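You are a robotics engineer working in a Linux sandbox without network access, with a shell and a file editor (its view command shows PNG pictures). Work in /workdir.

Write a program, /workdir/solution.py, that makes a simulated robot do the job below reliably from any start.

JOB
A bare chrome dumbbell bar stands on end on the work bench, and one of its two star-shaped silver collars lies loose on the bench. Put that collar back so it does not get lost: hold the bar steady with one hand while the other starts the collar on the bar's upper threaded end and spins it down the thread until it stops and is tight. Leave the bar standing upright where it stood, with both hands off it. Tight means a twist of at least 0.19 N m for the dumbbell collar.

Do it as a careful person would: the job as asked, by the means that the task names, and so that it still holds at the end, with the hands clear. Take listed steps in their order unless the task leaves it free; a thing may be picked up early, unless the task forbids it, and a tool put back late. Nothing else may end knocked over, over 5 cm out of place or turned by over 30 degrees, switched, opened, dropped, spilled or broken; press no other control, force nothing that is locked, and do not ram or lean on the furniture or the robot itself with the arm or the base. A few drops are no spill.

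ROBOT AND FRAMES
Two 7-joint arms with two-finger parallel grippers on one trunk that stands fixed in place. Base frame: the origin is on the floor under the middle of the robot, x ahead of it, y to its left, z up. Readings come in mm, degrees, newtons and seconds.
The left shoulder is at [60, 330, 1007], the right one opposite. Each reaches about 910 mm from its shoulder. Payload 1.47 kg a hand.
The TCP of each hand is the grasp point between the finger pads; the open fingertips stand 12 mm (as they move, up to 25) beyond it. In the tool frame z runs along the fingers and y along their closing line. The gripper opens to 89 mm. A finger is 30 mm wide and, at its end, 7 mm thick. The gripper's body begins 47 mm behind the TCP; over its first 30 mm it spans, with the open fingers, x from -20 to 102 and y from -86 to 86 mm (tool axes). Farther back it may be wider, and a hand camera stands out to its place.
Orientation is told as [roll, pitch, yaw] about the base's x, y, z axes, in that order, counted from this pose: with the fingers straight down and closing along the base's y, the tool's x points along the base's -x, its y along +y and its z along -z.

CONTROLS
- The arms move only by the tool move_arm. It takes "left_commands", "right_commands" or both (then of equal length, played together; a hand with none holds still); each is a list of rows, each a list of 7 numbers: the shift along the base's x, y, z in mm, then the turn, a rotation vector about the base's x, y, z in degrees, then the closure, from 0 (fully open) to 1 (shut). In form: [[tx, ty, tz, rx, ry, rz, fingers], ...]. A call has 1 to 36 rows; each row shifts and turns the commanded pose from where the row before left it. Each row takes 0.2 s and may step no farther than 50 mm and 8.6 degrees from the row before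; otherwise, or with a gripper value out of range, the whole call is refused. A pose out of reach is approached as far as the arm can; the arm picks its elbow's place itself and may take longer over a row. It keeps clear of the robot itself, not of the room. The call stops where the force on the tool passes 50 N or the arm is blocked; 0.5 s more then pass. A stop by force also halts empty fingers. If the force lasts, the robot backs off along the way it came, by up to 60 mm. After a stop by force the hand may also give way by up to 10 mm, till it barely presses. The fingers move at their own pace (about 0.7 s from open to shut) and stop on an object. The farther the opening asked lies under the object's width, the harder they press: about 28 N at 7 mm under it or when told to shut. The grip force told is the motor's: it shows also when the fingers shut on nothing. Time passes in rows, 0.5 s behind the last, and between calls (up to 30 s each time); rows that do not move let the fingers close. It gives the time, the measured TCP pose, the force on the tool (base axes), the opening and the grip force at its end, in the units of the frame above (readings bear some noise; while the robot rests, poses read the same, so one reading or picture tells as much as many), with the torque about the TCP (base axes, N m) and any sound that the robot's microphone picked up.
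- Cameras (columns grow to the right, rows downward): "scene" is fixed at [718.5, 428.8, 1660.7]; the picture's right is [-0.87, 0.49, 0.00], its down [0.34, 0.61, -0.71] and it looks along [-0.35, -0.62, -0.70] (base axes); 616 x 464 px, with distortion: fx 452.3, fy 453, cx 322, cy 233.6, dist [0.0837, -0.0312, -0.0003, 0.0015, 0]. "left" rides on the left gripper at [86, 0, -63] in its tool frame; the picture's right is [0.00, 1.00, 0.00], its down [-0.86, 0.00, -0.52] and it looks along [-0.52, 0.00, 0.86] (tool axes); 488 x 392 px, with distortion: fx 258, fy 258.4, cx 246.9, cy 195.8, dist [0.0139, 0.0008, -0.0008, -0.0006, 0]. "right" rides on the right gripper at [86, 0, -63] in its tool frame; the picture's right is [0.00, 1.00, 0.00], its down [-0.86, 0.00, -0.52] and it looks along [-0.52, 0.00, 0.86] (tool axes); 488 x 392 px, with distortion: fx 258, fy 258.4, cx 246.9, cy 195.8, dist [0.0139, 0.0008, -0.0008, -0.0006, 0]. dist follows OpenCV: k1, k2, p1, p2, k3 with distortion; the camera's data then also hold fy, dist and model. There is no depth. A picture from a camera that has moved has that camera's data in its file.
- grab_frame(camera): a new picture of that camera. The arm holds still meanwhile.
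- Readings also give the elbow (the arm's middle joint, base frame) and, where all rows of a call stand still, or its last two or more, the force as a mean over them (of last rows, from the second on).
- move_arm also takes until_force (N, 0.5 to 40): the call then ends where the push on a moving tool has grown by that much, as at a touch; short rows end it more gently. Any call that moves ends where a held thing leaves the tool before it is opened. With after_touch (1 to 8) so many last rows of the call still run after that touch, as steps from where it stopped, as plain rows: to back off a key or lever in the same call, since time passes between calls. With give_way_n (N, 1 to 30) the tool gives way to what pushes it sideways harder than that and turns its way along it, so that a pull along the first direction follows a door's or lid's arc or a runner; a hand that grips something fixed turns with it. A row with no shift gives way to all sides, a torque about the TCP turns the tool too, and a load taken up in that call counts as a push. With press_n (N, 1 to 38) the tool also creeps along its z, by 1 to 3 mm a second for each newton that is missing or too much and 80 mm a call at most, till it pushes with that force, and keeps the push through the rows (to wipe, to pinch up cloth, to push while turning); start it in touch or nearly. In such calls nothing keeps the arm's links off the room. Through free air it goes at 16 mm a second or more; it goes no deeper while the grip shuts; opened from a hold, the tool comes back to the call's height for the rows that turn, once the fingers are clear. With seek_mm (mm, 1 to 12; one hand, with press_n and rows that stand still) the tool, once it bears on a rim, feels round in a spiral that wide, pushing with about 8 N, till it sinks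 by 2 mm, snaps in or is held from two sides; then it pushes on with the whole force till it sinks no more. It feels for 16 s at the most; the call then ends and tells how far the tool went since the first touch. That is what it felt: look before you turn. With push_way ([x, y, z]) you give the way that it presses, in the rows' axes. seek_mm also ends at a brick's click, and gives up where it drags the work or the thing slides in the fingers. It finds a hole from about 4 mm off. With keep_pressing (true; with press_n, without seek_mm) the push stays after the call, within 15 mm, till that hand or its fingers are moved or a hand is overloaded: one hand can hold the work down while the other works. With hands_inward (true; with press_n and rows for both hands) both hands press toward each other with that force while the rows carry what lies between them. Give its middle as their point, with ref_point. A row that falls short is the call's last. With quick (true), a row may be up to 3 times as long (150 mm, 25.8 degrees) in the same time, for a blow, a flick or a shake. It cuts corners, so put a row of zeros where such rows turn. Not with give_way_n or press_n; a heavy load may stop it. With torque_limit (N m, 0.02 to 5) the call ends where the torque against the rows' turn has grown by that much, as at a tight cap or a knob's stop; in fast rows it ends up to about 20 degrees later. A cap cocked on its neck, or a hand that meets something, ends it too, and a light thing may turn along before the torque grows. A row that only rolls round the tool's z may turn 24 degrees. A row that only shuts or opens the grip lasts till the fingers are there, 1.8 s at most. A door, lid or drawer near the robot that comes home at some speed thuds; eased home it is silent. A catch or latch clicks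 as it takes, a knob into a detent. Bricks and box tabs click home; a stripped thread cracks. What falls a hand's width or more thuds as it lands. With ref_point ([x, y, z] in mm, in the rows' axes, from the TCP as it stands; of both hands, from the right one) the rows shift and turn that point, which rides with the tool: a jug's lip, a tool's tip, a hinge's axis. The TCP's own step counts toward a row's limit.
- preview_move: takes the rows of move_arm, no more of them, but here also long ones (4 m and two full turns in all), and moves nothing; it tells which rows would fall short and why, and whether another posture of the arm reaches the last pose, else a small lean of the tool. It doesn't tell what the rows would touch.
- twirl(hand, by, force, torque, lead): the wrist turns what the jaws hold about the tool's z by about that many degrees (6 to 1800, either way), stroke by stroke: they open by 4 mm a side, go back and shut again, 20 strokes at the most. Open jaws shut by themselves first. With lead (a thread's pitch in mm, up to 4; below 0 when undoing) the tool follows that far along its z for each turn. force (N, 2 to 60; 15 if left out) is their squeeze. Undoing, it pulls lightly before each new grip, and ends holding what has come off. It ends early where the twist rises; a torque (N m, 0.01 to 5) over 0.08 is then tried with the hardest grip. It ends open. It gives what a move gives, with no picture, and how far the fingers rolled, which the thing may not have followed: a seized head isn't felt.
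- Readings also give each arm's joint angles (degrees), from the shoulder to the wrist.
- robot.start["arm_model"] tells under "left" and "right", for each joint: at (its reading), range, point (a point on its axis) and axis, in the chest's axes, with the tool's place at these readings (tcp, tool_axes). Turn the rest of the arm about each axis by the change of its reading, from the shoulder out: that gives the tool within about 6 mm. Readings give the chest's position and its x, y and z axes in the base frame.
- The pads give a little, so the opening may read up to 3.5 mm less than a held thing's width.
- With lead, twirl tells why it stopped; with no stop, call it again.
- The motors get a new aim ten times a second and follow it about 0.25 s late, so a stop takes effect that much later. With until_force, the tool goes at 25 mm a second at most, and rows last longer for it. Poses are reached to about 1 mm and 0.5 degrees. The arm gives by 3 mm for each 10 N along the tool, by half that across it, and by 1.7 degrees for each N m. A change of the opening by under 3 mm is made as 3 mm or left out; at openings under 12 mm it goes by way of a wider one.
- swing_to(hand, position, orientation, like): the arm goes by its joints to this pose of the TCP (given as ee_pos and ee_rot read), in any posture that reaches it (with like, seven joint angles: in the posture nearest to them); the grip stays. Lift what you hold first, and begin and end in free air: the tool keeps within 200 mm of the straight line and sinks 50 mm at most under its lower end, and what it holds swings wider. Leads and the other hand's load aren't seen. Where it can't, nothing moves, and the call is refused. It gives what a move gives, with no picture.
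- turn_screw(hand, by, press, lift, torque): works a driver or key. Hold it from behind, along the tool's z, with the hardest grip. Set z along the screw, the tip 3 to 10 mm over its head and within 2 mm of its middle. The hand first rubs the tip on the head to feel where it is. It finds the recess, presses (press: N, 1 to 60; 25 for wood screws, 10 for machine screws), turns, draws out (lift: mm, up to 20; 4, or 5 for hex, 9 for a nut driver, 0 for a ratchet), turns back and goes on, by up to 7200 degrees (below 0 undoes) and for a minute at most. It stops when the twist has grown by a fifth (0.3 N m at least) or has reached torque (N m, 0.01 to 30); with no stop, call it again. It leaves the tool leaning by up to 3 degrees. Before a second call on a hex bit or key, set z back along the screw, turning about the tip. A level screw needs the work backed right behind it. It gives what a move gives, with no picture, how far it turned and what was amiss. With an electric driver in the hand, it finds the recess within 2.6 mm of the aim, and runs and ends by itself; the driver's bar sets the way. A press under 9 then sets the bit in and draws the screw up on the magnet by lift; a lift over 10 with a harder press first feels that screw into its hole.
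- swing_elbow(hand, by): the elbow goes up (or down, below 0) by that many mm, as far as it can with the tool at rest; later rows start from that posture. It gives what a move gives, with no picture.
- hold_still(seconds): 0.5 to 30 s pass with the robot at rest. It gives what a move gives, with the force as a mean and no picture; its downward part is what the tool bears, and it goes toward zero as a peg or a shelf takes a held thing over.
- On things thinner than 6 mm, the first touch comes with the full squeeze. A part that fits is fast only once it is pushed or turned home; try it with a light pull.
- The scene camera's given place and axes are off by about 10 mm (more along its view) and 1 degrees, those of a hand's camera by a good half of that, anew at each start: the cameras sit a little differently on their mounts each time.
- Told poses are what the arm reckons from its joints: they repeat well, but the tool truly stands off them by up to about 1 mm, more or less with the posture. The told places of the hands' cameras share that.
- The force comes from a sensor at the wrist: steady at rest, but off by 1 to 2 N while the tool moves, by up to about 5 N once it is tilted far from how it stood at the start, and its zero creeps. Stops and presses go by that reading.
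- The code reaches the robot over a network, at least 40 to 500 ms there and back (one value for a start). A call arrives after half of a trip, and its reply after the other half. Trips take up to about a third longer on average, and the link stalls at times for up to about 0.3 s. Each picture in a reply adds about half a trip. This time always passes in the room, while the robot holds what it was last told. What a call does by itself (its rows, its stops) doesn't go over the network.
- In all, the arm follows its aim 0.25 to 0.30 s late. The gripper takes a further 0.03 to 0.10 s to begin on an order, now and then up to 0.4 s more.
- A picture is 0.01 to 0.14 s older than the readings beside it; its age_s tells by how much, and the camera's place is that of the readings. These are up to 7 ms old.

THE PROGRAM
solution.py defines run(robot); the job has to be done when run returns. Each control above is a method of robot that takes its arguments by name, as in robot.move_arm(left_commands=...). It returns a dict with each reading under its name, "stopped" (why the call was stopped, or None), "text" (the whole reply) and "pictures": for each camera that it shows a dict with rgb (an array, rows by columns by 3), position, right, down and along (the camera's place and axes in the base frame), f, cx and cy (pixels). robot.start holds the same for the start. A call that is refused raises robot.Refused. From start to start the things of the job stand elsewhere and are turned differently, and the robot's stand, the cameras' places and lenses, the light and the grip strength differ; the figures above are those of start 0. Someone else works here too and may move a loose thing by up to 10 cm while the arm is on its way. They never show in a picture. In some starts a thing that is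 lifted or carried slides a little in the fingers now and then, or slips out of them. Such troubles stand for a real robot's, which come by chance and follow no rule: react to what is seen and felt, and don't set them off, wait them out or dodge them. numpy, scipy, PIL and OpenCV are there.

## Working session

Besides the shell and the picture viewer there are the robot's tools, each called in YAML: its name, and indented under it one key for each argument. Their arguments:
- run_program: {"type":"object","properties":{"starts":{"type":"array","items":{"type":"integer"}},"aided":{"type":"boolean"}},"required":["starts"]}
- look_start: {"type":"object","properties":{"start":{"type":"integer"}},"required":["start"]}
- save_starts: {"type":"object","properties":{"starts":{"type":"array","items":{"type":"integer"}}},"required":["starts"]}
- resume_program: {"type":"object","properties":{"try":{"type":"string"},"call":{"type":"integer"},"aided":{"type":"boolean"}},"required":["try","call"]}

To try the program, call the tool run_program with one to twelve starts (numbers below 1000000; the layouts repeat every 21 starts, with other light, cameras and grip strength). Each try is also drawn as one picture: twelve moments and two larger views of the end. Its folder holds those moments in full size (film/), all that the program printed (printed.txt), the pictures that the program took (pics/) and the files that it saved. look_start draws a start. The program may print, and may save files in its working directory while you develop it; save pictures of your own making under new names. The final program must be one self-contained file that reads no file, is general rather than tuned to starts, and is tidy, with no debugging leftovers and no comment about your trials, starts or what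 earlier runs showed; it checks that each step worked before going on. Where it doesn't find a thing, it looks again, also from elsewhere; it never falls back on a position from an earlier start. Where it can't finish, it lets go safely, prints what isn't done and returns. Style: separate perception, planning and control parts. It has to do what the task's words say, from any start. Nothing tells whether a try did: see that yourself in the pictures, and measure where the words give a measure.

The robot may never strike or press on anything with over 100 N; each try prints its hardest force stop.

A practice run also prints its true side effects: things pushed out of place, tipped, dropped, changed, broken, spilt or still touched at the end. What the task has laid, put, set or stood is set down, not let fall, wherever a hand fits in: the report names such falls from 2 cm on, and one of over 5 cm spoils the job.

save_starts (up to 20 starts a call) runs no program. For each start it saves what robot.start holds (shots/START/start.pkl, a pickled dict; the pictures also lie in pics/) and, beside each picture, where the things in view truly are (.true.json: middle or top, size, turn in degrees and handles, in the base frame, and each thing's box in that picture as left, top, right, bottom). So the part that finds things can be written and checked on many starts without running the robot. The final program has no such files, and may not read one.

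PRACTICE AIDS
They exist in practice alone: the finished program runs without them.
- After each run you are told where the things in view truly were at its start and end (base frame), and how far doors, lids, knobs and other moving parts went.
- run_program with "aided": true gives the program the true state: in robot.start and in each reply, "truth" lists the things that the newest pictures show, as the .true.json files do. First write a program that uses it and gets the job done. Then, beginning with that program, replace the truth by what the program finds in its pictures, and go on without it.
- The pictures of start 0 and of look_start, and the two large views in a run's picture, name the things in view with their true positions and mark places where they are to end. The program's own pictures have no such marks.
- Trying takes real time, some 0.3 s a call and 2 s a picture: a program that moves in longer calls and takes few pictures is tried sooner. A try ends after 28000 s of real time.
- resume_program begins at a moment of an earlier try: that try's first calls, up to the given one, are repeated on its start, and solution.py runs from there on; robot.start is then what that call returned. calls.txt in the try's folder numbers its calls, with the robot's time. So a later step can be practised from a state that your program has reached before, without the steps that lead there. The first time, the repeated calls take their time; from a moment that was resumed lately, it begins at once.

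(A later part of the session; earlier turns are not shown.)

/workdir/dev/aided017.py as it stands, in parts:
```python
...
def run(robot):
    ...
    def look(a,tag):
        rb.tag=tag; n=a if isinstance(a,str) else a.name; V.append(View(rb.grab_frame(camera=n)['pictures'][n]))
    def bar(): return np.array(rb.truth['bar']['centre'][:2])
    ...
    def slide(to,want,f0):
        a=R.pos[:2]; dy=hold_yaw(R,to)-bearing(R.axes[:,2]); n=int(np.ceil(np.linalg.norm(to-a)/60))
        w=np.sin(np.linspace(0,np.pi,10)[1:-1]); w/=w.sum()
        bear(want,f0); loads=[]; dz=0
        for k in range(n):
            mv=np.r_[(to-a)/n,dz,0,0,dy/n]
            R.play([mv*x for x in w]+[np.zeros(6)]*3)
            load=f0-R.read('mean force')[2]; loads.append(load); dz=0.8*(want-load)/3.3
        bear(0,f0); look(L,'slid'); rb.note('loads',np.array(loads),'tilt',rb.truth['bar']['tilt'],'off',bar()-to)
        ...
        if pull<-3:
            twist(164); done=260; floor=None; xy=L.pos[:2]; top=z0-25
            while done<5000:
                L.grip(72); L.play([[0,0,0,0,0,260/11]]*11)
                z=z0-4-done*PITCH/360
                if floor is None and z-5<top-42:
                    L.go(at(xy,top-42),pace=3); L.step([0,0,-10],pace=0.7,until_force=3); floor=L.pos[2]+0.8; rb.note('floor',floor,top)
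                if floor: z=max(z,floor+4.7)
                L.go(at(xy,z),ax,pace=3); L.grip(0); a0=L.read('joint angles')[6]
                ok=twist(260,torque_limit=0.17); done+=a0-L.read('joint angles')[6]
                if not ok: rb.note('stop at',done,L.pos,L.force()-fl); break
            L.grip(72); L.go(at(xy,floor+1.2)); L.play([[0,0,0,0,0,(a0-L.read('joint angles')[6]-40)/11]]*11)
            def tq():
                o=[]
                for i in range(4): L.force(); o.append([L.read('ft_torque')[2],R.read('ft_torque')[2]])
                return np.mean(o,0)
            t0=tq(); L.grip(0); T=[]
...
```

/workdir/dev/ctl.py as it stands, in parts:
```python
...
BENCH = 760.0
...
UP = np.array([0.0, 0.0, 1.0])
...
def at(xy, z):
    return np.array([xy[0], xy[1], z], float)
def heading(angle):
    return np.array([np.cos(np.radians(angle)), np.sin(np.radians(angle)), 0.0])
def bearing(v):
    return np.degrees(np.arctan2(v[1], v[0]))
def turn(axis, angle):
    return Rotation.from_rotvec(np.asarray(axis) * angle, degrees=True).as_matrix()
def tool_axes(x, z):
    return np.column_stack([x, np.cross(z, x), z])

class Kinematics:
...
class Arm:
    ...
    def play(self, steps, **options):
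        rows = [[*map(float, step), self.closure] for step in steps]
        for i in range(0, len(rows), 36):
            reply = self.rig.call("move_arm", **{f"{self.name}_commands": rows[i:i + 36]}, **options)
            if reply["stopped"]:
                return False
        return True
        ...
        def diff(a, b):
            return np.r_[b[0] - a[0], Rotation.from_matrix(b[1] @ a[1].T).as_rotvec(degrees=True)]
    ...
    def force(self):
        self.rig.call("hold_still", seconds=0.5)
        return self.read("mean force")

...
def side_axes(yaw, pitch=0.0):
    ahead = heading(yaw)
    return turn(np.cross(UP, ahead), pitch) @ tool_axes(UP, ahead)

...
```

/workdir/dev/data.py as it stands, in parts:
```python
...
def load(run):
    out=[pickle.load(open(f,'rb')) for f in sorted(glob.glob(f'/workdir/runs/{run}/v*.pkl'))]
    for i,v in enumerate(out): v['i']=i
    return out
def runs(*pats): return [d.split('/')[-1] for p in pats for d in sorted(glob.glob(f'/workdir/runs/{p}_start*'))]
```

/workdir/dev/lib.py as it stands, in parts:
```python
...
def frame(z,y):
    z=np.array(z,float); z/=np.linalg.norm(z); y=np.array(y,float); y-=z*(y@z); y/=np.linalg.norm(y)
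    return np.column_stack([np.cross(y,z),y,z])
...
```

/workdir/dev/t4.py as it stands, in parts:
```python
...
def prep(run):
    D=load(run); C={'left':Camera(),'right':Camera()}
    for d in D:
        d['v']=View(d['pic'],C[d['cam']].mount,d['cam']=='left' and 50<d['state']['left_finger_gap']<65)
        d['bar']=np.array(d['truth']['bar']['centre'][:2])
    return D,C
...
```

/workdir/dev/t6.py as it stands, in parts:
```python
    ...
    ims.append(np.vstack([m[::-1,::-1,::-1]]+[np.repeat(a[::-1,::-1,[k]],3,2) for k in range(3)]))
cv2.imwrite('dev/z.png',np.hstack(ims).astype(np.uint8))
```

```bash
cd /workdir; cat > dev/k4.py <<'E'
import sys,pickle; sys.path.insert(0,'dev')
from ctl import *
np.set_printoptions(precision=0,suppress=True,linewidth=200)
s=pickle.load(open('runs/017_start5/start.pkl','rb'))
K=Kinematics(s['arm_model']['right'],np.array(s['chest position']))
def solve(p,ax,seed,j3=-15):
    q=np.array(seed,float)
    for i in range(25):
        q0=q.copy(); q0[0]+=0.5*(q0[2]-j3); q0[2]-=0.5*(q0[2]-j3)
        r=K.solve(p,ax,q0)
        if r is None: return None
        q=r
    return q
def yaw(b):
    r=b-K.shoulder[:2]; return bearing(r)+np.interp(np.linalg.norm(r),[480,600,780,860],[68,49,32,17])
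for b in [(480,-300),(540,-277),(610,-227),(551,-168),(691,-298),(555,-6),(554,69),(716,-126),(824,-136),(912,-58),(520,0),(580,120),(623,240)]:
    b=np.array(b,float); y=yaw(b); o=f'{b} yaw {y:.0f} '
    for back,h,pt in((180,470,10),(180,260,10),(80,215,0),(0,234,0),(0,155,0)):
        q=solve(at(b,BENCH+h)-back*heading(y),side_axes(y,pt),[0,15,-15,125,110,80,-140])
        o+=f'{q if q is None else q.round()} '
    print(o)
K=Kinematics(s['arm_model']['left'],np.array(s['chest position']))
for r,z in((560,1180),(570,1165),(575,1170),(520,1170),(484,782),(600,890),(700,820),(720,782)):
    print(r,z,solve(at((60+r,330),z),tool_axes(heading(90),-UP),[0,25,0,70,0,100,90],0))
for lean in(0,10,20,30,40):
  for h in(24,60,130):
    ax=turn([0,-1,0],lean)@tool_axes(heading(0),-UP)
    r=650
    while K.solve(at((60+r,330),BENCH+h),ax,[0,65,0,50,0,70,0]) is not None: r+=5
    print('lean',lean,h,r-5,end=' | ')
  print()
E
python dev/k4.py
```

```text
[ 480. -300.] yaw 72 [ -42.    2.  -15.  100.   69.  125. -113.] [ -41.   13.  -15.  117.   59.  112. -141.] [ -30.   16.  -15.  129.   70.  108. -149.] [ -18.    9.  -15.  136.   79.  100. -145.] [ -18.   22.  -15.  134.   80.  101. -156.] 
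[ 540. -277.] yaw 74 [ -35.    8.  -15.   94.   73.  120. -110.] [ -33.   18.  -15.  111.   65.  110. -137.] [ -22.   22.  -15.  121.   77.  106. -145.] [ -11.   16.  -15.  126.   85.   99. -142.] [ -11.   28.  -15.  124.   86.  100. -152.] 
[ 610. -227.] yaw 66 [ -24.   -1.  -15.  104.   76.  101. -106.] [ -23.   12.  -15.  120.   75.   96. -134.] [ -12.   21.  -15.  124.   92.   95. -143.] [  -1.   19.  -15.  122.  100.   88. -141.] [  -1.   30.  -15.  121.  102.   91. -149.] 
[ 551. -168.] yaw 80 [ -20.    4.  -15.   99.   75.  112. -108.] [ -19.   15.  -15.  115.   69.  104. -135.] [  -8.   21.  -15.  122.   84.  102. -144.] [   4.   17.  -15.  124.   92.   94. -141.] [   3.   29.  -15.  123.   93.   96. -150.] 
[ 691. -298.] yaw 49 [ -22.   -4.  -15.  109.   80.   84. -104.] [ -23.    9.  -15.  124.   86.   83. -132.] [ -12.   22.  -15.  122.  105.   85. -143.] [  -3.   24.  -15.  115.  113.   78. -139.] [  -3.   34.  -15.  114.  116.   83. -147.] 
[555.  -6.] yaw 84 [   3.   -4.  -15.  108.   78.   93. -105.] [   3.    9.  -15.  124.   80.   89. -133.] [  14.   20.  -15.  124.   98.   90. -143.] [  25.   20.  -15.  120.  107.   83. -140.] [  24.   31.  -15.  119.  109.   87. -148.] 
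[554.  69.] yaw 85 [  14.   -4.  -15.  109.   80.   83. -104.] [  13.    9.  -15.  124.   87.   82. -132.] [  24.   22.  -15.  121.  106.   85. -143.] [  34.   24.  -15.  115.  113.   78. -139.] [  33.   34.  -15.  113.  116.   83. -147.] 
[ 716. -126.] yaw 58 [  -1.   -3.  -15.  108.   83.   72. -103.] [  -3.   10.  -15.  123.   94.   74. -132.] [   7.   25.  -15.  116.  114.   79. -142.] [  15.   29.  -15.  107.  120.   71. -138.] [  14.   39.  -15.  105.  123.   77. -145.] 
[ 824. -136.] yaw 45 [   8.    2.  -15.  102.   89.   51. -101.] [   6.   15.  -15.  116.  110.   58. -132.] [  12.   34.  -15.  103.  129.   65. -141.] [  17.   42.  -15.   85.  131.   56. -135.] [  16.   51.  -15.   84.  136.   62. -141.] 
[912. -58.] yaw 35 [ 24.  14. -15.  88.  96.  26. -97.] [  22.   24.  -15.  102.  132.   38. -137.] [  22.   47.  -15.   79.  147.   45. -144.] [  21.   68.  -15.   40.  139.   29. -127.] [  20.   76.  -15.   37.  146.   32. -135.] 
[520.   0.] yaw 90 [   2.   -1.  -15.  105.   77.  100. -106.] [   2.   11.  -15.  121.   76.   94. -134.] [  14.   20.  -15.  124.   93.   94. -143.] [  25.   19.  -15.  122.  101.   87. -140.] [  25.   30.  -15.  120.  104.   90. -149.] 
[580. 120.] yaw 82 [  22.   -3.  -15.  108.   83.   72. -103.] [  21.   10.  -15.  123.   94.   74. -132.] [  31.   25.  -15.  116.  114.   79. -142.] [  39.   30.  -15.  106.  120.   71. -138.] [  38.   39.  -15.  105.  124.   77. -145.] 
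[623. 240.] yaw 73 [  41.    3.  -15.  102.   91.   46. -101.] [  39.   15.  -15.  116.  114.   55. -133.] [  44.   35.  -15.  101.  132.   62. -142.] [  48.   44.  -15.   82.  134.   53. -136.] [  48.   52.  -15.   81.  139.   58. -141.] 
560 1180 [ -0.  29.  -0.  41.  -0. 110.  90.]
570 1165 [ -0.  29.  -0.  43.  -0. 107.  90.]
575 1170 [ -0.  34.  -0.  34.   0. 111.  90.]
520 1170 [ -0.  14.  -0.  66.  -0. 100.  90.]
484 782 [ -0.  20.   0. 125.  -0.  35.  90.]
600 890 [-0. 29.  0. 91. -0. 60. 90.]
700 820 [-0. 58. -0. 53.  0. 69. 90.]
720 782 [-0. 71. -0. 36.  0. 73. 90.]
lean 0 24 720 | lean 0 60 720 | lean 0 130 710 | 
lean 10 24 765 | lean 10 60 765 | lean 10 130 755 | 
lean 20 24 800 | lean 20 60 800 | lean 20 130 795 | 
lean 30 24 835 | lean 30 60 835 | lean 30 130 835 | 
lean 40 24 860 | lean 40 60 860 | lean 40 130 865 | 
```

```bash
cd /workdir; cat > dev/sol.py <<'E'
"""Screws the loose collar back onto the dumbbell bar that stands on the bench.

The right hand takes the bar and slides it, standing, to a spot that the left hand reaches from
above. The left hand starts the collar on the thread, spins it down and tightens it. Then the
right hand slides the bar back. Units are mm, degrees, N and N m, in the base frame.
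"""
import itertools

import cv2
import numpy as np
from numpy.linalg import norm
from scipy.optimize import least_squares
from scipy.spatial.transform import Rotation

# The bench and the parts. All heights below are counted from the bench top.
BENCH_Z = 760.0
BENCH_AREA = (400, 1020, -480, 560)
BAR_LENGTH = 360.0
BAR_WIDTH = 25.0
FLANGES = ((102.5, 112.5), (247.5, 257.5))
COLLAR_WIDTH = 60.0
COLLAR_HEIGHT = 18.0
THREAD_PITCH = 6.5
TIGHT = 0.19

# The robot.
SHOULDERS = {"left": np.array([60.0, 330.0]), "right": np.array([60.0, -330.0])}
FINGERS_DOWN = np.diag([-1.0, 1.0, -1.0])
CAMERA_IN_TOOL = np.array([86.0, 0.0, -63.0])
MAX_GAP = 89.0
FINGER_WIDTH = 30.0
FINGERTIP = 20.5        # beyond the TCP, when shut on the collar
PALM = 47.0             # behind the TCP
STIFFNESS = 3.3         # N/mm, upward

UP = np.array([0.0, 0.0, 1.0])


class Trouble(Exception):
    """A step failed and trying again did not help."""


# ------------------------------------------------------------------------------------ geometry

def unit(v):
    return np.asarray(v, float) / norm(v)


def above(xy, height):
    return np.array([xy[0], xy[1], BENCH_Z + height])


def heading(angle):
    return np.stack([np.cos(np.radians(angle)), np.sin(np.radians(angle))], -1)


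def bearing(v):
    return np.degrees(np.arctan2(v[..., 1], v[..., 0]))


def level(v):
    return np.array([v[0], v[1], 0.0])


def turn(axis, angle):
    return Rotation.from_rotvec(np.asarray(axis) * angle, degrees=True).as_matrix()


def tool_axes(x, z):
    return np.column_stack([x, np.cross(z, x), z])


def difference(pose, goal):
    """The shift and the turn that lead from one pose to another."""
    return np.r_[goal[0] - pose[0], Rotation.from_matrix(goal[1] @ pose[1].T).as_rotvec(degrees=True)]


def off_segment(point, start, end):
    """The distance of points from segments."""
    way = end - start
    share = np.clip(((point - start) * way).sum(-1) / ((way * way).sum(-1) + 1e-9), 0, 1)
    return norm(start + share[..., None] * way - point, axis=-1)


def grid(area, cell):
    x0, x1, y0, y1 = area
    return np.dstack(np.meshgrid(np.arange(x0, x1, cell), np.arange(y0, y1, cell), indexing="ij")).astype(float)


def around(xy, reach):
    return xy[0] - reach, xy[0] + reach, xy[1] - reach, xy[1] + reach


# ---------------------------------------------------------------------------------- perception

def sample(image, pixels):
    return cv2.remap(image, pixels.astype(np.float32), None, cv2.INTER_LINEAR)


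class View:
    """A picture of a hand camera. Its pose follows the camera's latest calibration."""

    def __init__(self, picture, camera):
        self.picture, self.camera, self.fields = picture, camera, {}
        rgb = picture["rgb"].astype(np.float32) + 10
        self.light = np.log(rgb.mean(axis=2))
        self.warmth = np.log(rgb[..., 0] / rgb[..., 2])
        self.told = Rotation.from_matrix(np.column_stack([picture[k] for k in ("right", "down", "along")])).as_matrix()
        self.lens = np.array([[picture["f"], 0, picture["cx"]], [0, picture["fy"], picture["cy"]], [0, 0, 1]])

    def pose(self, mount=None):
        mount = self.camera.mount if mount is None else mount
        return self.picture["position"] + self.told @ mount[:3], self.told @ turn(mount[3:], 1)

    def project(self, points):
        origin, axes = self.pose()
        local = (points - origin) @ axes
        x, y = np.moveaxis(np.clip(local[..., :2] / np.maximum(local[..., 2:], 1.0), -2, 2), -1, 0)
        k1, k2, p1, p2, k3 = self.picture["dist"]
        r2 = x * x + y * y
        gain = 1 + r2 * (k1 + r2 * (k2 + r2 * k3))
        u = x * gain + 2 * p1 * x * y + p2 * (r2 + 2 * x * x)
        v = y * gain + p1 * (r2 + 2 * y * y) + 2 * p2 * x * y
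        return np.stack([u, v, np.ones_like(u)], -1) @ self.lens[:2].T

    def rays(self, pixels):
        flat = cv2.undistortPoints(pixels[:, None], self.lens, np.array(self.picture["dist"]))[:, 0]
        rays = np.c_[flat, np.ones(len(flat))]
        return rays / norm(rays, axis=1, keepdims=True)

    def clear(self, pixels):
        """Which pixels lie in the picture and clear of the open fingers."""
        rows, columns = self.light.shape
        u, v = pixels[..., 0], pixels[..., 1]
        inside = (u > 1) & (u < columns - 2) & (v > 1) & (v < rows - 2)
        return inside & ((v < self.picture["cy"] + 36) | (np.abs(u - self.picture["cx"]) < 60))

    def flat(self, cells, height):
        """The colour warmth of a level plane as seen from straight above, masked where unseen."""
        pixels = self.project(np.dstack([cells, np.full(cells.shape[:2], BENCH_Z + height)]))
        return np.ma.array(sample(self.warmth, pixels), mask=~self.clear(pixels))

    def edges(self, blur, power):
        """Edge directions as doubled angles, so that dark and bright outlines count alike."""
        if (blur, power) not in self.fields:
            smooth = cv2.GaussianBlur(np.dstack([self.light, self.warmth]), (0, 0), blur)
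            gy, gx = np.gradient(smooth * blur, axis=(0, 1))
            xx, yy, xy = (gx * gx).sum(2), (gy * gy).sum(2), (gx * gy).sum(2)
            strength = (xx + yy + 0.03 ** 2)[..., None] ** power
            self.fields[blur, power] = (np.dstack([yy - xx, -2 * xy]) / strength).astype(np.float32)
        return self.fields[blur, power]


class Camera:
    """A hand camera that learns how it sits on its mount from features seen in several views."""

    MOUNT_SPREAD = np.array([6, 6, 6, 0.6, 0.6, 0.6])
    MOST_VIEWS = 7

    def __init__(self):
        self.mount, self.learnt, self.pairs = np.zeros(6), [], []

    def learn(self, view):
        if len(self.learnt) >= self.MOST_VIEWS:
            return
        grey = cv2.cvtColor(view.picture["rgb"], cv2.COLOR_RGB2GRAY)
        pixels = np.dstack(np.meshgrid(np.arange(grey.shape[1]), np.arange(grey.shape[0])))
        sift = cv2.SIFT_create(contrastThreshold=0.012, enable_precise_upscale=True)
        keys, marks = sift.detectAndCompute(grey, view.clear(pixels).astype(np.uint8))
        if len(keys) < 20:
            return
        rays = view.rays(np.array([key.pt for key in keys]))
        for other, other_rays, other_marks in self.learnt:
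            nearest = cv2.BFMatcher().knnMatch(marks, other_marks, k=2)
            good = [a for a, b in nearest if a.distance < 0.78 * b.distance]
            if len(good) > 10 and norm(view.pose()[0] - other.pose()[0]) > 60:
                self.pairs.append((view, rays[[m.queryIdx for m in good]],
                                   other, other_rays[[m.trainIdx for m in good]]))
        self.learnt.append((view, rays, marks))
        for scale in (4, 1, 0.4):
            self.mount = least_squares(self.misses, self.mount, loss="cauchy", f_scale=scale).x

    def misses(self, mount):
        """By how many pixels the rays of matched features fail to meet."""
        misses = [0.3 * mount / self.MOUNT_SPREAD]
        for one, one_rays, two, two_rays in self.pairs:
            (o1, a1), (o2, a2) = one.pose(mount), two.pose(mount)
            d1, d2 = one_rays @ a1.T, two_rays @ a2.T
            n1, n2 = np.cross(o2 - o1, d1), np.cross(o2 - o1, d2)
            misses.append(one.picture["f"] * (n1 * d2).sum(1) / np.sqrt((n1 * n1 + n2 * n2).sum(1)))
        return np.concatenate(misses)


# Outlines of upright round parts: rows of (height, radius, angle from the camera, is a flank).

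def rim(height, radius, span=180, count=24):
    angles = np.linspace(-span, span, count, endpoint=False) + span / count
    return [(height, radius, angle, 0) for angle in np.radians(angles)]


def flanks(low, high):
    return [(height, BAR_WIDTH / 2 - 0.2, side, 1) for height in np.arange(low, high, 8.0) for side in (-1, 1)]


TIP_OUTLINE = np.array(rim(BAR_LENGTH, 10.3, count=48))
HUB_OUTLINE = np.array(rim(COLLAR_HEIGHT, 12.5, count=40) + rim(COLLAR_HEIGHT, 18))
BAR_OUTLINE = np.array(flanks(4, 50) + flanks(120, 235) + flanks(268, 358)
                       + rim(BAR_LENGTH, 10.3, count=12) + rim(0, 11, 80, 6)
                       + [row for low, high in FLANGES for row in rim(high, 21, 140, 14) + rim(low, 21, 80, 6)])


def agreement(views, outline, spots, blur, power=1.0):
    """How well the edges in the views follow an outline that stands at each of the spots."""
    height, radius, angle, flank = outline.T
    total = seen = 0
    for view in views:
        to_eye = view.pose()[0][:2] - spots[:, None]
        graze = np.arccos(np.minimum(radius / (norm(to_eye, axis=-1) + 1e-6), 1))
        out = heading(bearing(to_eye) + np.degrees(angle * np.where(flank, graze, 1)))
        zero = np.zeros(out.shape[:2])
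        points = np.dstack([spots[:, None] + radius[:, None] * out, zero + BENCH_Z + height])
        along = np.dstack([-out[..., 1] * (1 - flank), out[..., 0] * (1 - flank), zero + flank])
        pixels = view.project(points)
        du, dv = np.moveaxis(view.project(points + along) - pixels, -1, 0)
        field = sample(view.edges(blur, power), pixels)
        match = (field[..., 0] * (du * du - dv * dv) + field[..., 1] * 2 * du * dv) / (du * du + dv * dv + 1e-9)
        clear = view.clear(pixels)
        total, seen = total + (match * clear).sum(1), seen + clear.sum(1)
    return total / np.maximum(seen, 0.6 * len(outline) * len(views))


def fit_outline(views, outline, area, cell, least):
    """The spot in the area where the outline fits best, or None if it agrees less than `least`."""
    spots = grid(area, cell).reshape(-1, 2)
    scores = [agreement(views, outline, part, 1.2) for part in np.array_split(spots, len(spots) // 3000 + 1)]
    spot = spots[np.argmax(np.concatenate(scores))]
    for step, blur, power in ((1.0, 1.0, 0.8), (0.3, 0.8, 0.7), (0.1, 0.8, 0.7)):
        spots = spot + step * grid((-3, 4, -3, 4), 1).reshape(-1, 2)
        spot = spots[np.argmax(agreement(views, outline, spots, blur, power))]
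    score = agreement(views, outline, spot[None], 1.0)[0]
    DEBUG("fit", len(outline), spot, round(score, 2))
    return spot if score >= least else None


def find_bar(views, area):
    return fit_outline(views, BAR_OUTLINE, area, 4.0, least=0.3)


def find_tip(view, near):
    return fit_outline([view], TIP_OUTLINE, around(near, 14), 0.7, least=0.35)


def find_hub(view, near):
    return fit_outline([view], HUB_OUTLINE, around(near, 9), 1.0, least=0.35)


def find_star(views, area, bar):
    """Where a grey six-pointed star lies on the warm-coloured bench, or None."""
    cell = 2.0
    cells = grid(area, cell)
    mosaic = np.ma.median(np.ma.stack([view.flat(cells, 11) for view in views]), axis=0)
    offsets = grid((-44, 45, -44, 45), cell)
    r, a = norm(offsets, axis=-1), np.radians(bearing(offsets))

    def mean(mask, weight=1.0):
        return cv2.filter2D(mosaic.filled(0), -1, (mask * weight / mask.sum()).astype(np.float32))

    body = mean((r > 12) & (r < 21))
    sectors = np.sort([mean((r > 35) & (r < 43) & (np.cos(a - k * np.pi / 4) > 0.9)) for k in range(8)], axis=0)
    lobes = (r > 22) & (r < 29)
    score = np.clip((sectors[2] - body) / 0.5, 0, 1) * np.hypot(mean(lobes, np.cos(6 * a)), mean(lobes, np.sin(6 * a)))
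    score *= cv2.erode(np.uint8(~np.ma.getmaskarray(mosaic)), np.uint8(r < 34))
    # The collar on the bar's lower end is a star too.
    score *= np.any([off_segment(bar, view.pose()[0][:2], cells) > 20 for view in views], axis=0)
    best = np.unravel_index(np.argmax(score), score.shape)
    DEBUG("star", cells[best], round(float(score[best]), 3), round(float(score[norm(cells - cells[best], axis=-1) > 50].max()), 3))
    return cells[best] if score[best] > 0.04 else None


class Bench:
    """A map of the bare bench top, told by its colour, with the bar and the collar left out."""

    CELL = 4.0

    def __init__(self, views, bar, collar):
        self.cells = grid(BENCH_AREA, self.CELL)
        to_collar = norm(self.cells - collar, axis=-1)
        near = (to_collar > 45) & (to_collar < 120)
        flats = [view.flat(self.cells, 0) for view in views]
        votes = np.ma.stack([np.abs(flat - np.ma.median(flat[near])) < 0.27 for flat in flats if flat[near].count()])
        bare = (votes.mean(axis=0).filled(0) > 0.3) | (to_collar < 45) | (norm(self.cells - bar, axis=-1) < 45)
        bare = np.pad(cv2.medianBlur(np.uint8(bare), 3), 1)
        self.distance = cv2.distanceTransform(bare, cv2.DIST_L2, 5)[1:-1, 1:-1] * self.CELL

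    def room(self, spots):
        """How far spots are from the bench's edge and from the things that lie on it."""
        index = np.clip(np.rint((spots - self.cells[0, 0]) / self.CELL), 0, np.array(self.distance.shape) - 1)
        return self.distance[index[..., 0].astype(int), index[..., 1].astype(int)]


# ------------------------------------------------------------------------------------ planning

WORK_RADIUS = 570.0     # from the left shoulder, where its hand still reaches over the bar's tip
UPRIGHT_RADIUS = 700.0  # from the left shoulder, where an upright hand still reaches the bench
HOLD_RADIUS = 845.0     # from the right shoulder
CRUISE_HEIGHT = 420.0   # where the fingers pass over the bar

# For each hand: a point to look at, and places of the camera with its roll.
SURVEY = {"left": ((720, 0, 800), [((480, 400, 1420), 0), ((440, 260, 1300), -55), ((500, 120, 1420), 45)]),
          "right": ((720, -100, 850), [((460, -430, 1420), 0), ((440, -260, 1300), 55), ((500, -120, 1420), -45)])}
SURVEY_SHIFTS = [(0, 0, 0), (70, 0, 30), (30, 70, 0), (30, -70, 0)]


def outward(hand, point):
    return unit(level(point[:2] - SHOULDERS[hand]))


def view_pose(hand, eye, target, roll):
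    """The tool pose that puts the camera at `eye`, with the target above the fingers in its picture."""
    sight = unit(target - eye)
    hint = UP + outward(hand, eye)
    top = turn(sight, roll) @ unit(hint - sight * (hint @ sight))
    axes = turn(np.cross(sight, top), 24) @ tool_axes(top, sight)
    return eye - axes @ CAMERA_IN_TOOL, axes


def hold_yaw(bar):
    """The way the right hand points at the bar: near bars from the side, which keeps the wrist well out."""
    reach = bar - SHOULDERS["right"]
    return bearing(reach) + np.interp(norm(reach, axis=-1), [480, 600, 780, 860], [68, 49, 32, 17])


def side_pose(bar, height, back=0.0, pitch=0.0):
    """The right hand, camera up, pointing at the bar from `back` mm away."""
    ahead = level(heading(hold_yaw(bar)))
    return above(bar, height) - back * ahead, turn(np.cross(UP, ahead), pitch) @ tool_axes(UP, ahead)


def top_pose(xy, height, yaw, lean=0.0):
    """The left hand pointing down. At yaw 0 its camera is on the far side; it leans outward."""
    out = outward("left", xy)
    return above(xy, height), turn(np.cross(out, UP), lean) @ turn(UP, yaw) @ tool_axes(out, -UP)


def cruise_spot(xy, aside=0.0):
    """The spot toward xy (turned by `aside` about the shoulder) over which the left hand can cruise."""
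    return SHOULDERS["left"] + (WORK_RADIUS - 10) * heading(bearing(xy - SHOULDERS["left"]) + aside)


def reach_lean(xy):
    return np.interp(norm(xy - SHOULDERS["left"]), [UPRIGHT_RADIUS, 830], [0, 33])


def elbow_room(bar, collar):
    """What the left arm, reaching down to the collar, has to spare from the bar and the hand on it."""
    back = -heading(hold_yaw(bar))
    return np.min([off_segment(bar + behind * back, SHOULDERS["left"], collar) - needed
                   for behind, needed in ((0, 145), (90, 185), (200, 160), (330, 160))], axis=0)


def choose_spots(bench, bar, collar):
    """Where the bar is to stand for the work and where the collar is to lie ready, well on the bench."""
    works = SHOULDERS["left"] + WORK_RADIUS * heading(np.arange(-50.0, 10.0))
    readies = np.concatenate([SHOULDERS["left"] + r * heading(np.arange(-35.0, 25.0)) for r in (600, 630, 660)])
    if abs(norm(bar - SHOULDERS["left"]) - WORK_RADIUS + 20) < 28:
        works = np.vstack([works, bar])
    if 520 < norm(collar - SHOULDERS["left"]) < UPRIGHT_RADIUS:
        readies = np.vstack([readies, collar])
    works = works[(bench.room(works) > 40) & (norm(works - SHOULDERS["right"], axis=1) < HOLD_RADIUS)][:, None]
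    readies = readies[bench.room(readies) > 55][None]

    def merit(spots, now):
        way = norm(spots - now, axis=-1)
        return np.minimum(bench.room(spots), 100) - 0.1 * way - 10 * (way > 0)

    spare = elbow_room(works, readies) - np.where(norm(readies - collar, axis=-1) > 0, 15, 0)
    if not (spare > 0).any():
        raise Trouble("there is no room on the bench to work")
    i, j = np.unravel_index(np.argmax(np.where(spare > 0, merit(works, bar) + merit(readies, collar), -np.inf)), spare.shape)
    return works[i, 0], readies[0, j]


def choose_parking(bench, bar, *collar_spots):
    """The nearest spot where the bar is out of the left arm's way to all the collar spots."""
    spots = bench.cells[::2, ::2].reshape(-1, 2)
    reach = norm(spots - SHOULDERS["right"], axis=1)
    fit = (bench.room(spots) > 50) & (reach > 480) & (reach < HOLD_RADIUS)
    for collar in collar_spots:
        fit &= elbow_room(spots, collar) > 20
    if not fit.any():
        raise Trouble("there is no room to move the bar aside")
    return spots[fit][np.argmin(norm(spots[fit] - bar, axis=1))]


def choose_route(bench, start, goal, collar=None):
    """The corners of a short way over the bare bench, straight or with one bend."""
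    vias = np.vstack([goal, bench.cells[::4, ::4].reshape(-1, 2)])
    reach = norm(vias - SHOULDERS["right"], axis=1)
    usable = (reach > 480) & (reach < HOLD_RADIUS)
    usable[0] = True
    vias = vias[usable]
    share = np.linspace(0, 1, 50)[:, None, None]
    path = np.concatenate([start + share * (vias - start), vias + share * (goal - vias)])
    room = bench.room(path)
    if collar is not None:
        room = np.minimum(room, norm(path - collar, axis=-1) - COLLAR_WIDTH / 2)
    length = norm(vias - start, axis=1) + norm(goal - vias, axis=1)
    wanted = min(40, room[0, 0], room[-1, 0]) - 5
    best = np.argmin(length + 30 * np.maximum(wanted - room.min(axis=0), 0) + (np.arange(len(vias)) > 0))
    return [vias[best], goal] if best else [goal]


class Kinematics:
    """An arm's joints, from the model that the robot tells at the start."""

    def __init__(self, model, chest):
        self.zero = np.array(model["at"], float)
        self.limits = np.array(model["range"], float)
        self.points = np.array(model["point"]) + chest
        self.axes = np.array([unit(axis) for axis in model["axis"]])
        self.tcp = np.array(model["tcp"]) + chest
        self.tool = np.array(model["tool_axes"]).T

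    def forward(self, joints):
        """The tool's pose, and a point on each joint's axis with that axis."""
        steps = Rotation.from_rotvec(self.axes * (joints - self.zero)[:, None], degrees=True).as_matrix()
        rot, shift, points, axes = np.eye(3), np.zeros(3), [], []
        for point, axis, step in zip(self.points, self.axes, steps):
            points.append(rot @ point + shift)
            axes.append(rot @ axis)
            shift = shift + rot @ (point - step @ point)
            rot = rot @ step
        return (rot @ self.tcp + shift, rot @ self.tool), np.array(points), np.array(axes)

    def solve(self, goal, like):
        """Joint angles near `like` that reach the pose."""
        joints, lever = np.array(like, float), 200.0
        for _ in range(80):
            pose, points, axes = self.forward(joints)
            error = difference(pose, goal) * np.repeat([1, np.radians(lever)], 3)
            if norm(error) < 0.2:
                return joints
            jacobian = np.vstack([np.cross(axes, pose[0] - points).T, lever * axes.T])
            step = jacobian.T @ np.linalg.solve(jacobian @ jacobian.T + 100 * np.eye(6), error * min(1, 80 / norm(error)))
            joints = np.clip(joints + np.degrees(step), self.limits[:, 0] + 4, self.limits[:, 1] - 4)
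        raise Trouble("a pose is out of reach")

    def sweep(self, joints, goal, like):
        """Tool steps that lead to the pose the way an even turn of all joints would."""
        target = self.solve(goal, like)
        shares = np.linspace(0, 1, int(np.abs(target - joints).sum() / 4) + 2)
        poses = [self.forward(joints + share * (target - joints))[0] for share in shares]
        steps, last = [], poses[0]
        for before, pose in zip(poses, poses[1:]):
            step = difference(last, pose)
            if norm(step[:3]) > 35 or norm(step[3:]) > 8:
                steps.append(difference(last, before))
                last = before
        return steps + [difference(last, poses[-1])]


# ------------------------------------------------------------------------------------- control

class Rig:
    """The robot, with its latest readings."""

    def __init__(self, robot):
        self.robot, self.readings = robot, robot.start

    def call(self, control, **arguments):
        self.readings = getattr(self.robot, control)(**arguments)
        return self.readings


class Arm:
    """Moves, grip and senses of one arm. Moves tell whether they ran to their end."""

    def __init__(self, rig, hand):
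        self.rig, self.hand, self.closure, self.camera = rig, hand, 0.0, Camera()
        start = rig.robot.start
        self.kinematics = Kinematics(start["arm_model"][hand], np.array(start["chest position"]))

    def read(self, key):
        return np.array(self.rig.readings[f"{self.hand}_{key}"], float)

    @property
    def pose(self):
        return self.read("ee_pos"), Rotation.from_euler("xyz", self.read("ee_rot"), degrees=True).as_matrix() @ FINGERS_DOWN

    @property
    def xy(self):
        return self.read("ee_pos")[:2]

    @property
    def height(self):
        return self.read("ee_pos")[2] - BENCH_Z

    def holds(self, width):
        return self.closure == 1 and abs(self.read("finger_gap") + 1 - width) < 4

    def force(self):
        self.rig.call("hold_still", seconds=0.5)
        return self.read("mean force")

    def torque(self):
        """The lasting torque about the vertical."""
        return np.mean([self.rig.call("hold_still", seconds=0.5)[f"{self.hand}_ft_torque"][2] for _ in range(4)])

    def look(self, calibrate=False):
        view = View(self.rig.robot.grab_frame(camera=self.hand)["pictures"][self.hand], self.camera)
        if calibrate:
            self.camera.learn(view)
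        return view

    def play(self, steps, **options):
        rows = [[*map(float, step), self.closure] for step in steps]
        return all(not self.rig.call("move_arm", **{f"{self.hand}_commands": rows[i:i + 36]}, **options)["stopped"]
                   for i in range(0, len(rows), 36))

    def grip(self, gap):
        self.closure = 1 - gap / MAX_GAP
        self.play([np.zeros(6)])

    def step(self, move, pace=30.0, **options):
        """A straight shift and turn, at up to `pace` mm a row."""
        count = int(np.ceil(max(norm(move[:3]) / pace, norm(move[3:]) / 8, 1)))
        return self.play([np.divide(move, count)] * count, **options)

    def lift(self, by, pace=30.0, **options):
        return self.step([0, 0, by, 0, 0, 0], pace, **options)

    def go(self, position, axes=None, pace=30.0, **options):
        goal = position, self.pose[1] if axes is None else axes
        if not self.step(difference(self.pose, goal), pace, **options):
            return False
        miss = difference(self.pose, goal)
        if norm(miss[:3]) > 10 or norm(miss[3:]) > 5:
            raise Trouble(f"the {self.hand} hand fell short of a pose")
        return True

    def place(self, position, axes=None, pace=30.0):
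        """Goes to a pose and takes out what is left of the miss."""
        for _ in range(4):
            if not self.go(position, axes, pace):
                return False
            if norm(self.xy - position[:2]) < 0.4 and abs(self.pose[0][2] - position[2]) < 0.8:
                break
        return True

    def unfold(self, goal, like):
        """A long move through free air into a posture like the given one, facing the goal."""
        facing = bearing(goal[0][:2] - SHOULDERS[self.hand]) * (1 if self.hand == "right" else -1)
        self.play(self.kinematics.sweep(self.read("joint angles"), goal, np.add(like, np.eye(7)[0] * facing)))
        self.go(*goal)

    def survey(self, shift):
        """Pictures of the whole bench from three places."""
        target, eyes = SURVEY[self.hand]
        poses = [view_pose(self.hand, np.add(eye, shift), np.add(target, shift), roll) for eye, roll in eyes]
        self.unfold(poses[0], like=(0, -20, 0, 90, 10, 70, 0))
        views = [self.look(calibrate=True)]
        for pose in poses[1:]:
            self.go(*pose)
            views.append(self.look(calibrate=True))
        if self.hand == "left":
            self.go(*poses[0])
        return views


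class Holder:
    """The right hand. It holds the bar steady and slides it.

    The bar is heavier than the hand's payload, so it is never lifted: the fingers take most of
    its weight under the upper flange, and its foot stays on the bench.
    """

    STEADY_HEIGHT = 155.0
    HOOK_HEIGHT = FLANGES[1][0] - FINGER_WIDTH / 2
    APPROACH = ((260, 180, 10), (215, 80, 0))     # height, distance and pitch of each look
    LOOSE = BAR_WIDTH + 6
    LOAD = 12.5
    MOST_DRAG = 5.0

    def __init__(self, rig):
        self.arm = Arm(rig, "right")
        self.home = self.unloaded = None

    @property
    def bar(self):
        return self.arm.xy

    def take(self, bar):
        """Closes in on the bar, looking again on the way. Tells whether it holds the bar."""
        self.arm.unfold(side_pose(bar, 470, 180, 10), like=(-15, 5, -15, 105, 80, 85, -105))
        for _ in range(4):
            for height, back, pitch in self.APPROACH:
                self.arm.go(*side_pose(bar, height, back, pitch))
                before, bar = bar, find_bar([self.arm.look(calibrate=back > 100)], around(bar, 130))
                if bar is None or norm(bar - before) > 15:
                    break
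            else:
                self.arm.go(*side_pose(bar, height), pace=15)
                self.arm.grip(self.LOOSE + 2)
                self.steady()
                self.home = self.bar
                return True
            self.back_off(180 - back)
            if bar is None:
                break
        self.arm.go(above(self.arm.xy, 470))
        return False

    def back_off(self, by):
        self.arm.go(self.arm.pose[0] - by * unit(level(self.arm.pose[1][:, 2])), pace=15)

    def shut(self):
        self.arm.grip(0)
        if not self.arm.holds(BAR_WIDTH):
            raise Trouble("the bar is not between the fingers")

    def steady(self):
        """From a loose grip, takes the bar low on its handle, out of the other hand's way."""
        self.arm.go(above(self.bar, self.STEADY_HEIGHT), pace=10)
        self.shut()

    def hook(self):
        self.arm.grip(self.LOOSE)
        self.arm.go(above(self.bar, self.HOOK_HEIGHT - 3), pace=10)
        unloaded = self.arm.force()
        if self.arm.lift(10, pace=0.7, until_force=2.5):
            raise Trouble("the bar's flange was not felt")
        self.shut()
        self.unloaded = unloaded

    def bear(self, load):
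        for _ in range(6):
            missing = load - (self.unloaded - self.arm.force())[2]
            if abs(missing) < 0.8:
                break
            self.arm.lift(0.7 * missing / STIFFNESS, pace=1)

    def unhook(self):
        """Gives the weight back to the bench and lets the bar stand free between the fingers."""
        self.bear(0)
        self.unloaded = None
        self.arm.grip(self.LOOSE - 2)
        self.arm.lift(-4, pace=2)
        self.arm.force()

    def glide(self, goal):
        """Slides the hooked bar straight to the goal in gentle stretches, keeping the load even."""
        ease = np.sin(np.linspace(0, np.pi, 10)[1:-1])
        corners = np.linspace(self.bar, goal, int(norm(goal - self.bar) / 55) + 2)
        rise = 0.0
        for start, end in zip(corners, corners[1:]):
            move = np.r_[end - start, rise, 0, 0, hold_yaw(end) - hold_yaw(start)]
            ran = self.arm.play([move * share for share in ease / ease.sum()] + [np.zeros(6)] * 3)
            if not ran or not self.arm.holds(BAR_WIDTH):
                raise Trouble("the bar did not follow the hand")
            felt = self.unloaded - self.arm.read("mean force")
            DEBUG("felt", felt)
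            if norm(felt[:2]) > self.MOST_DRAG:
                self.arm.step(np.r_[10 * unit(start - end), 0, 0, 0, 0], pace=2)
                raise Trouble("the bar's foot caught on something")
            rise = 0.7 * (self.LOAD - felt[2]) / STIFFNESS

    def slide(self, route):
        """Moves the bar along the route and holds it steady at its end."""
        self.hook()
        self.bear(self.LOAD)
        for goal in route:
            self.glide(goal)
        self.unhook()
        self.steady()

    def release(self):
        if self.unloaded is not None:
            self.unhook()
        self.arm.grip(self.LOOSE)
        self.arm.go(above(self.bar, self.APPROACH[-1][0]), pace=10)
        self.arm.grip(MAX_GAP)
        self.back_off(150)


class Fitter:
    """The left hand. It finds the collar, carries it and screws it on."""

    OPEN = COLLAR_WIDTH + 14
    GRIP_HEIGHT = FINGERTIP + 1.5     # of the TCP over the collar's underside
    START_YAW = 130.0
    STROKE = 260.0
    PECKS = [np.zeros(2), *(2.0 * heading(np.arange(0.0, 360.0, 60.0)))]

    def __init__(self, rig):
        self.arm = Arm(rig, "left")
        self.taken_from = None

    @property
    def yaw(self):
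        angle = bearing(self.arm.pose[1][:, 0]) - bearing(self.arm.xy - SHOULDERS["left"])
        return (angle + 180) % 360 - 180

    def cruise(self, spot, yaw=90.0):
        """Rises clear of the bar, then moves over the spot."""
        if self.arm.height < CRUISE_HEIGHT - 10:
            self.arm.go(above(self.arm.xy, max(self.arm.height, 70)))
            self.arm.go(*top_pose(cruise_spot(self.arm.xy), CRUISE_HEIGHT, self.yaw))
        self.arm.go(*top_pose(spot, CRUISE_HEIGHT, yaw))

    def seek(self, near, bar):
        """Looks for the collar from above, first near the given spot, then from elsewhere."""
        self.arm.grip(MAX_GAP)
        for aside, yaw in ((3, 90), (-15, -90), (18, 90), (-15, 90), (3, -90), (-30, 0)):
            self.cruise(cruise_spot(near, aside), yaw)
            collar = find_star([self.arm.look(calibrate=True)], BENCH_AREA, bar)
            if collar is not None:
                return collar
        raise Trouble("the collar is nowhere to be seen on the bench")

    def close_in(self, collar, bar, yaw):
        """Comes down over the collar in stages. Gives its exact place, or None if it isn't there any more."""
        self.cruise(cruise_spot(collar), yaw)
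        for height in (140, 60):
            self.arm.go(*top_pose(collar, height, yaw, reach_lean(collar)))
            view = self.arm.look(calibrate=height > 100)
            star = find_star([view], around(collar, 70), bar)
            if star is None or norm(star - collar) > 20:
                return None
            collar = find_hub(view, star)
            if collar is None:
                return None
        return collar

    def pinch(self, collar, yaw):
        """Takes the collar by its rim where it lies. Tells whether it holds it."""
        lean = reach_lean(collar)
        height = self.GRIP_HEIGHT + FINGER_WIDTH / 2 * np.sin(np.radians(lean))
        self.arm.grip(self.OPEN)
        self.arm.go(*top_pose(collar, height + 24, yaw, lean))
        if not self.arm.go(above(collar, height), pace=4, until_force=6):
            return False
        self.arm.place(*top_pose(collar, height, yaw, lean))
        self.arm.grip(0)
        self.taken_from = self.arm.pose
        return self.arm.holds(COLLAR_WIDTH)

    def let_go(self):
        self.taken_from = None
        self.arm.grip(self.OPEN)
        self.arm.lift(25)

    def set_down(self, xy):
        """Lowers what the fingers still hold until it touches the bench, and opens."""
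        self.arm.force()
        if self.arm.read("finger_gap") > 5:
            position, axes = self.taken_from
            self.arm.go(np.r_[xy, position[2] + 16], axes)
            self.arm.lift(-20, pace=1, until_force=3)
        self.let_go()

    def move_collar(self, collar, goal, bar):
        """Carries the collar low over the bench to the goal. Gives the spot to look for it next."""
        yaw = 0.0 if reach_lean(collar) else 40.0
        seen = self.close_in(collar, bar, yaw)
        if seen is None:
            return collar
        if not self.pinch(seen, yaw):
            self.let_go()
            return collar
        if self.arm.lift(16, pace=8) and self.arm.holds(COLLAR_WIDTH):
            self.arm.go(above(goal, self.arm.height), pace=25)
        self.set_down(self.arm.xy)
        return self.arm.xy

    def measure_tip(self, bar):
        """The middle of the bar's tip. Errors of the camera cancel between views from opposite sides."""
        seen = []
        self.arm.grip(MAX_GAP)
        for yaw in (self.START_YAW, self.START_YAW - 90, self.START_YAW - 180, self.START_YAW - 270):
            position, axes = top_pose(bar, BAR_LENGTH + 42, yaw)
            if not seen:
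                self.cruise(cruise_spot(bar), yaw)
            self.arm.step([0, 0, 0, 0, 0, yaw - self.yaw])
            self.arm.go(position - 20 * axes[:, 0], axes)
            seen.append(find_tip(self.arm.look(), bar))
        self.arm.step([0, 0, 0, 0, 0, -self.yaw])
        pairs = [(a + b) / 2 for a, b in zip(seen[:2], seen[2:]) if a is not None and b is not None]
        DEBUG("tip", pairs)
        if not pairs:
            raise Trouble("the bar's tip is not to be seen")
        return np.mean(pairs, axis=0)

    def pick_up(self, collar, bar):
        """Pinches the collar twice, crosswise, which centres it between the fingers."""
        collar = self.close_in(collar, bar, self.START_YAW - 90)
        if collar is None:
            return False
        for yaw in (self.START_YAW - 90, self.START_YAW):
            held = self.pinch(collar, yaw)
            collar = self.arm.xy
            if not held or yaw != self.START_YAW:
                self.let_go()
            if not held:
                return False
        return True

    def carry(self, *poses):
        return all(self.arm.go(*pose, pace=40) and self.arm.holds(COLLAR_WIDTH) for pose in poses)

    def put_back(self):
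        """Returns the collar, if it is still in the fingers, to where it was taken from."""
        spot = self.taken_from[0][:2]
        self.arm.force()
        if self.arm.read("finger_gap") > 5 and self.arm.height > BAR_LENGTH:
            self.arm.go(above(self.arm.xy, CRUISE_HEIGHT - 10))
            self.arm.go(*top_pose(cruise_spot(spot), CRUISE_HEIGHT - 10, self.START_YAW))
        self.set_down(spot)

    def twist(self, angle, **options):
        """Turns clockwise and follows the thread down."""
        return self.arm.step([0, 0, -angle * THREAD_PITCH / 360, 0, 0, -angle], **options)

    def start_thread(self, tip):
        """Sets the held collar on the tip and turns it until a light pull shows that it has caught."""
        hover = BAR_LENGTH + self.GRIP_HEIGHT + 18
        if not self.carry(top_pose(cruise_spot(self.arm.xy), hover, self.START_YAW), top_pose(tip, hover, self.START_YAW)):
            return False
        for offset in self.PECKS:
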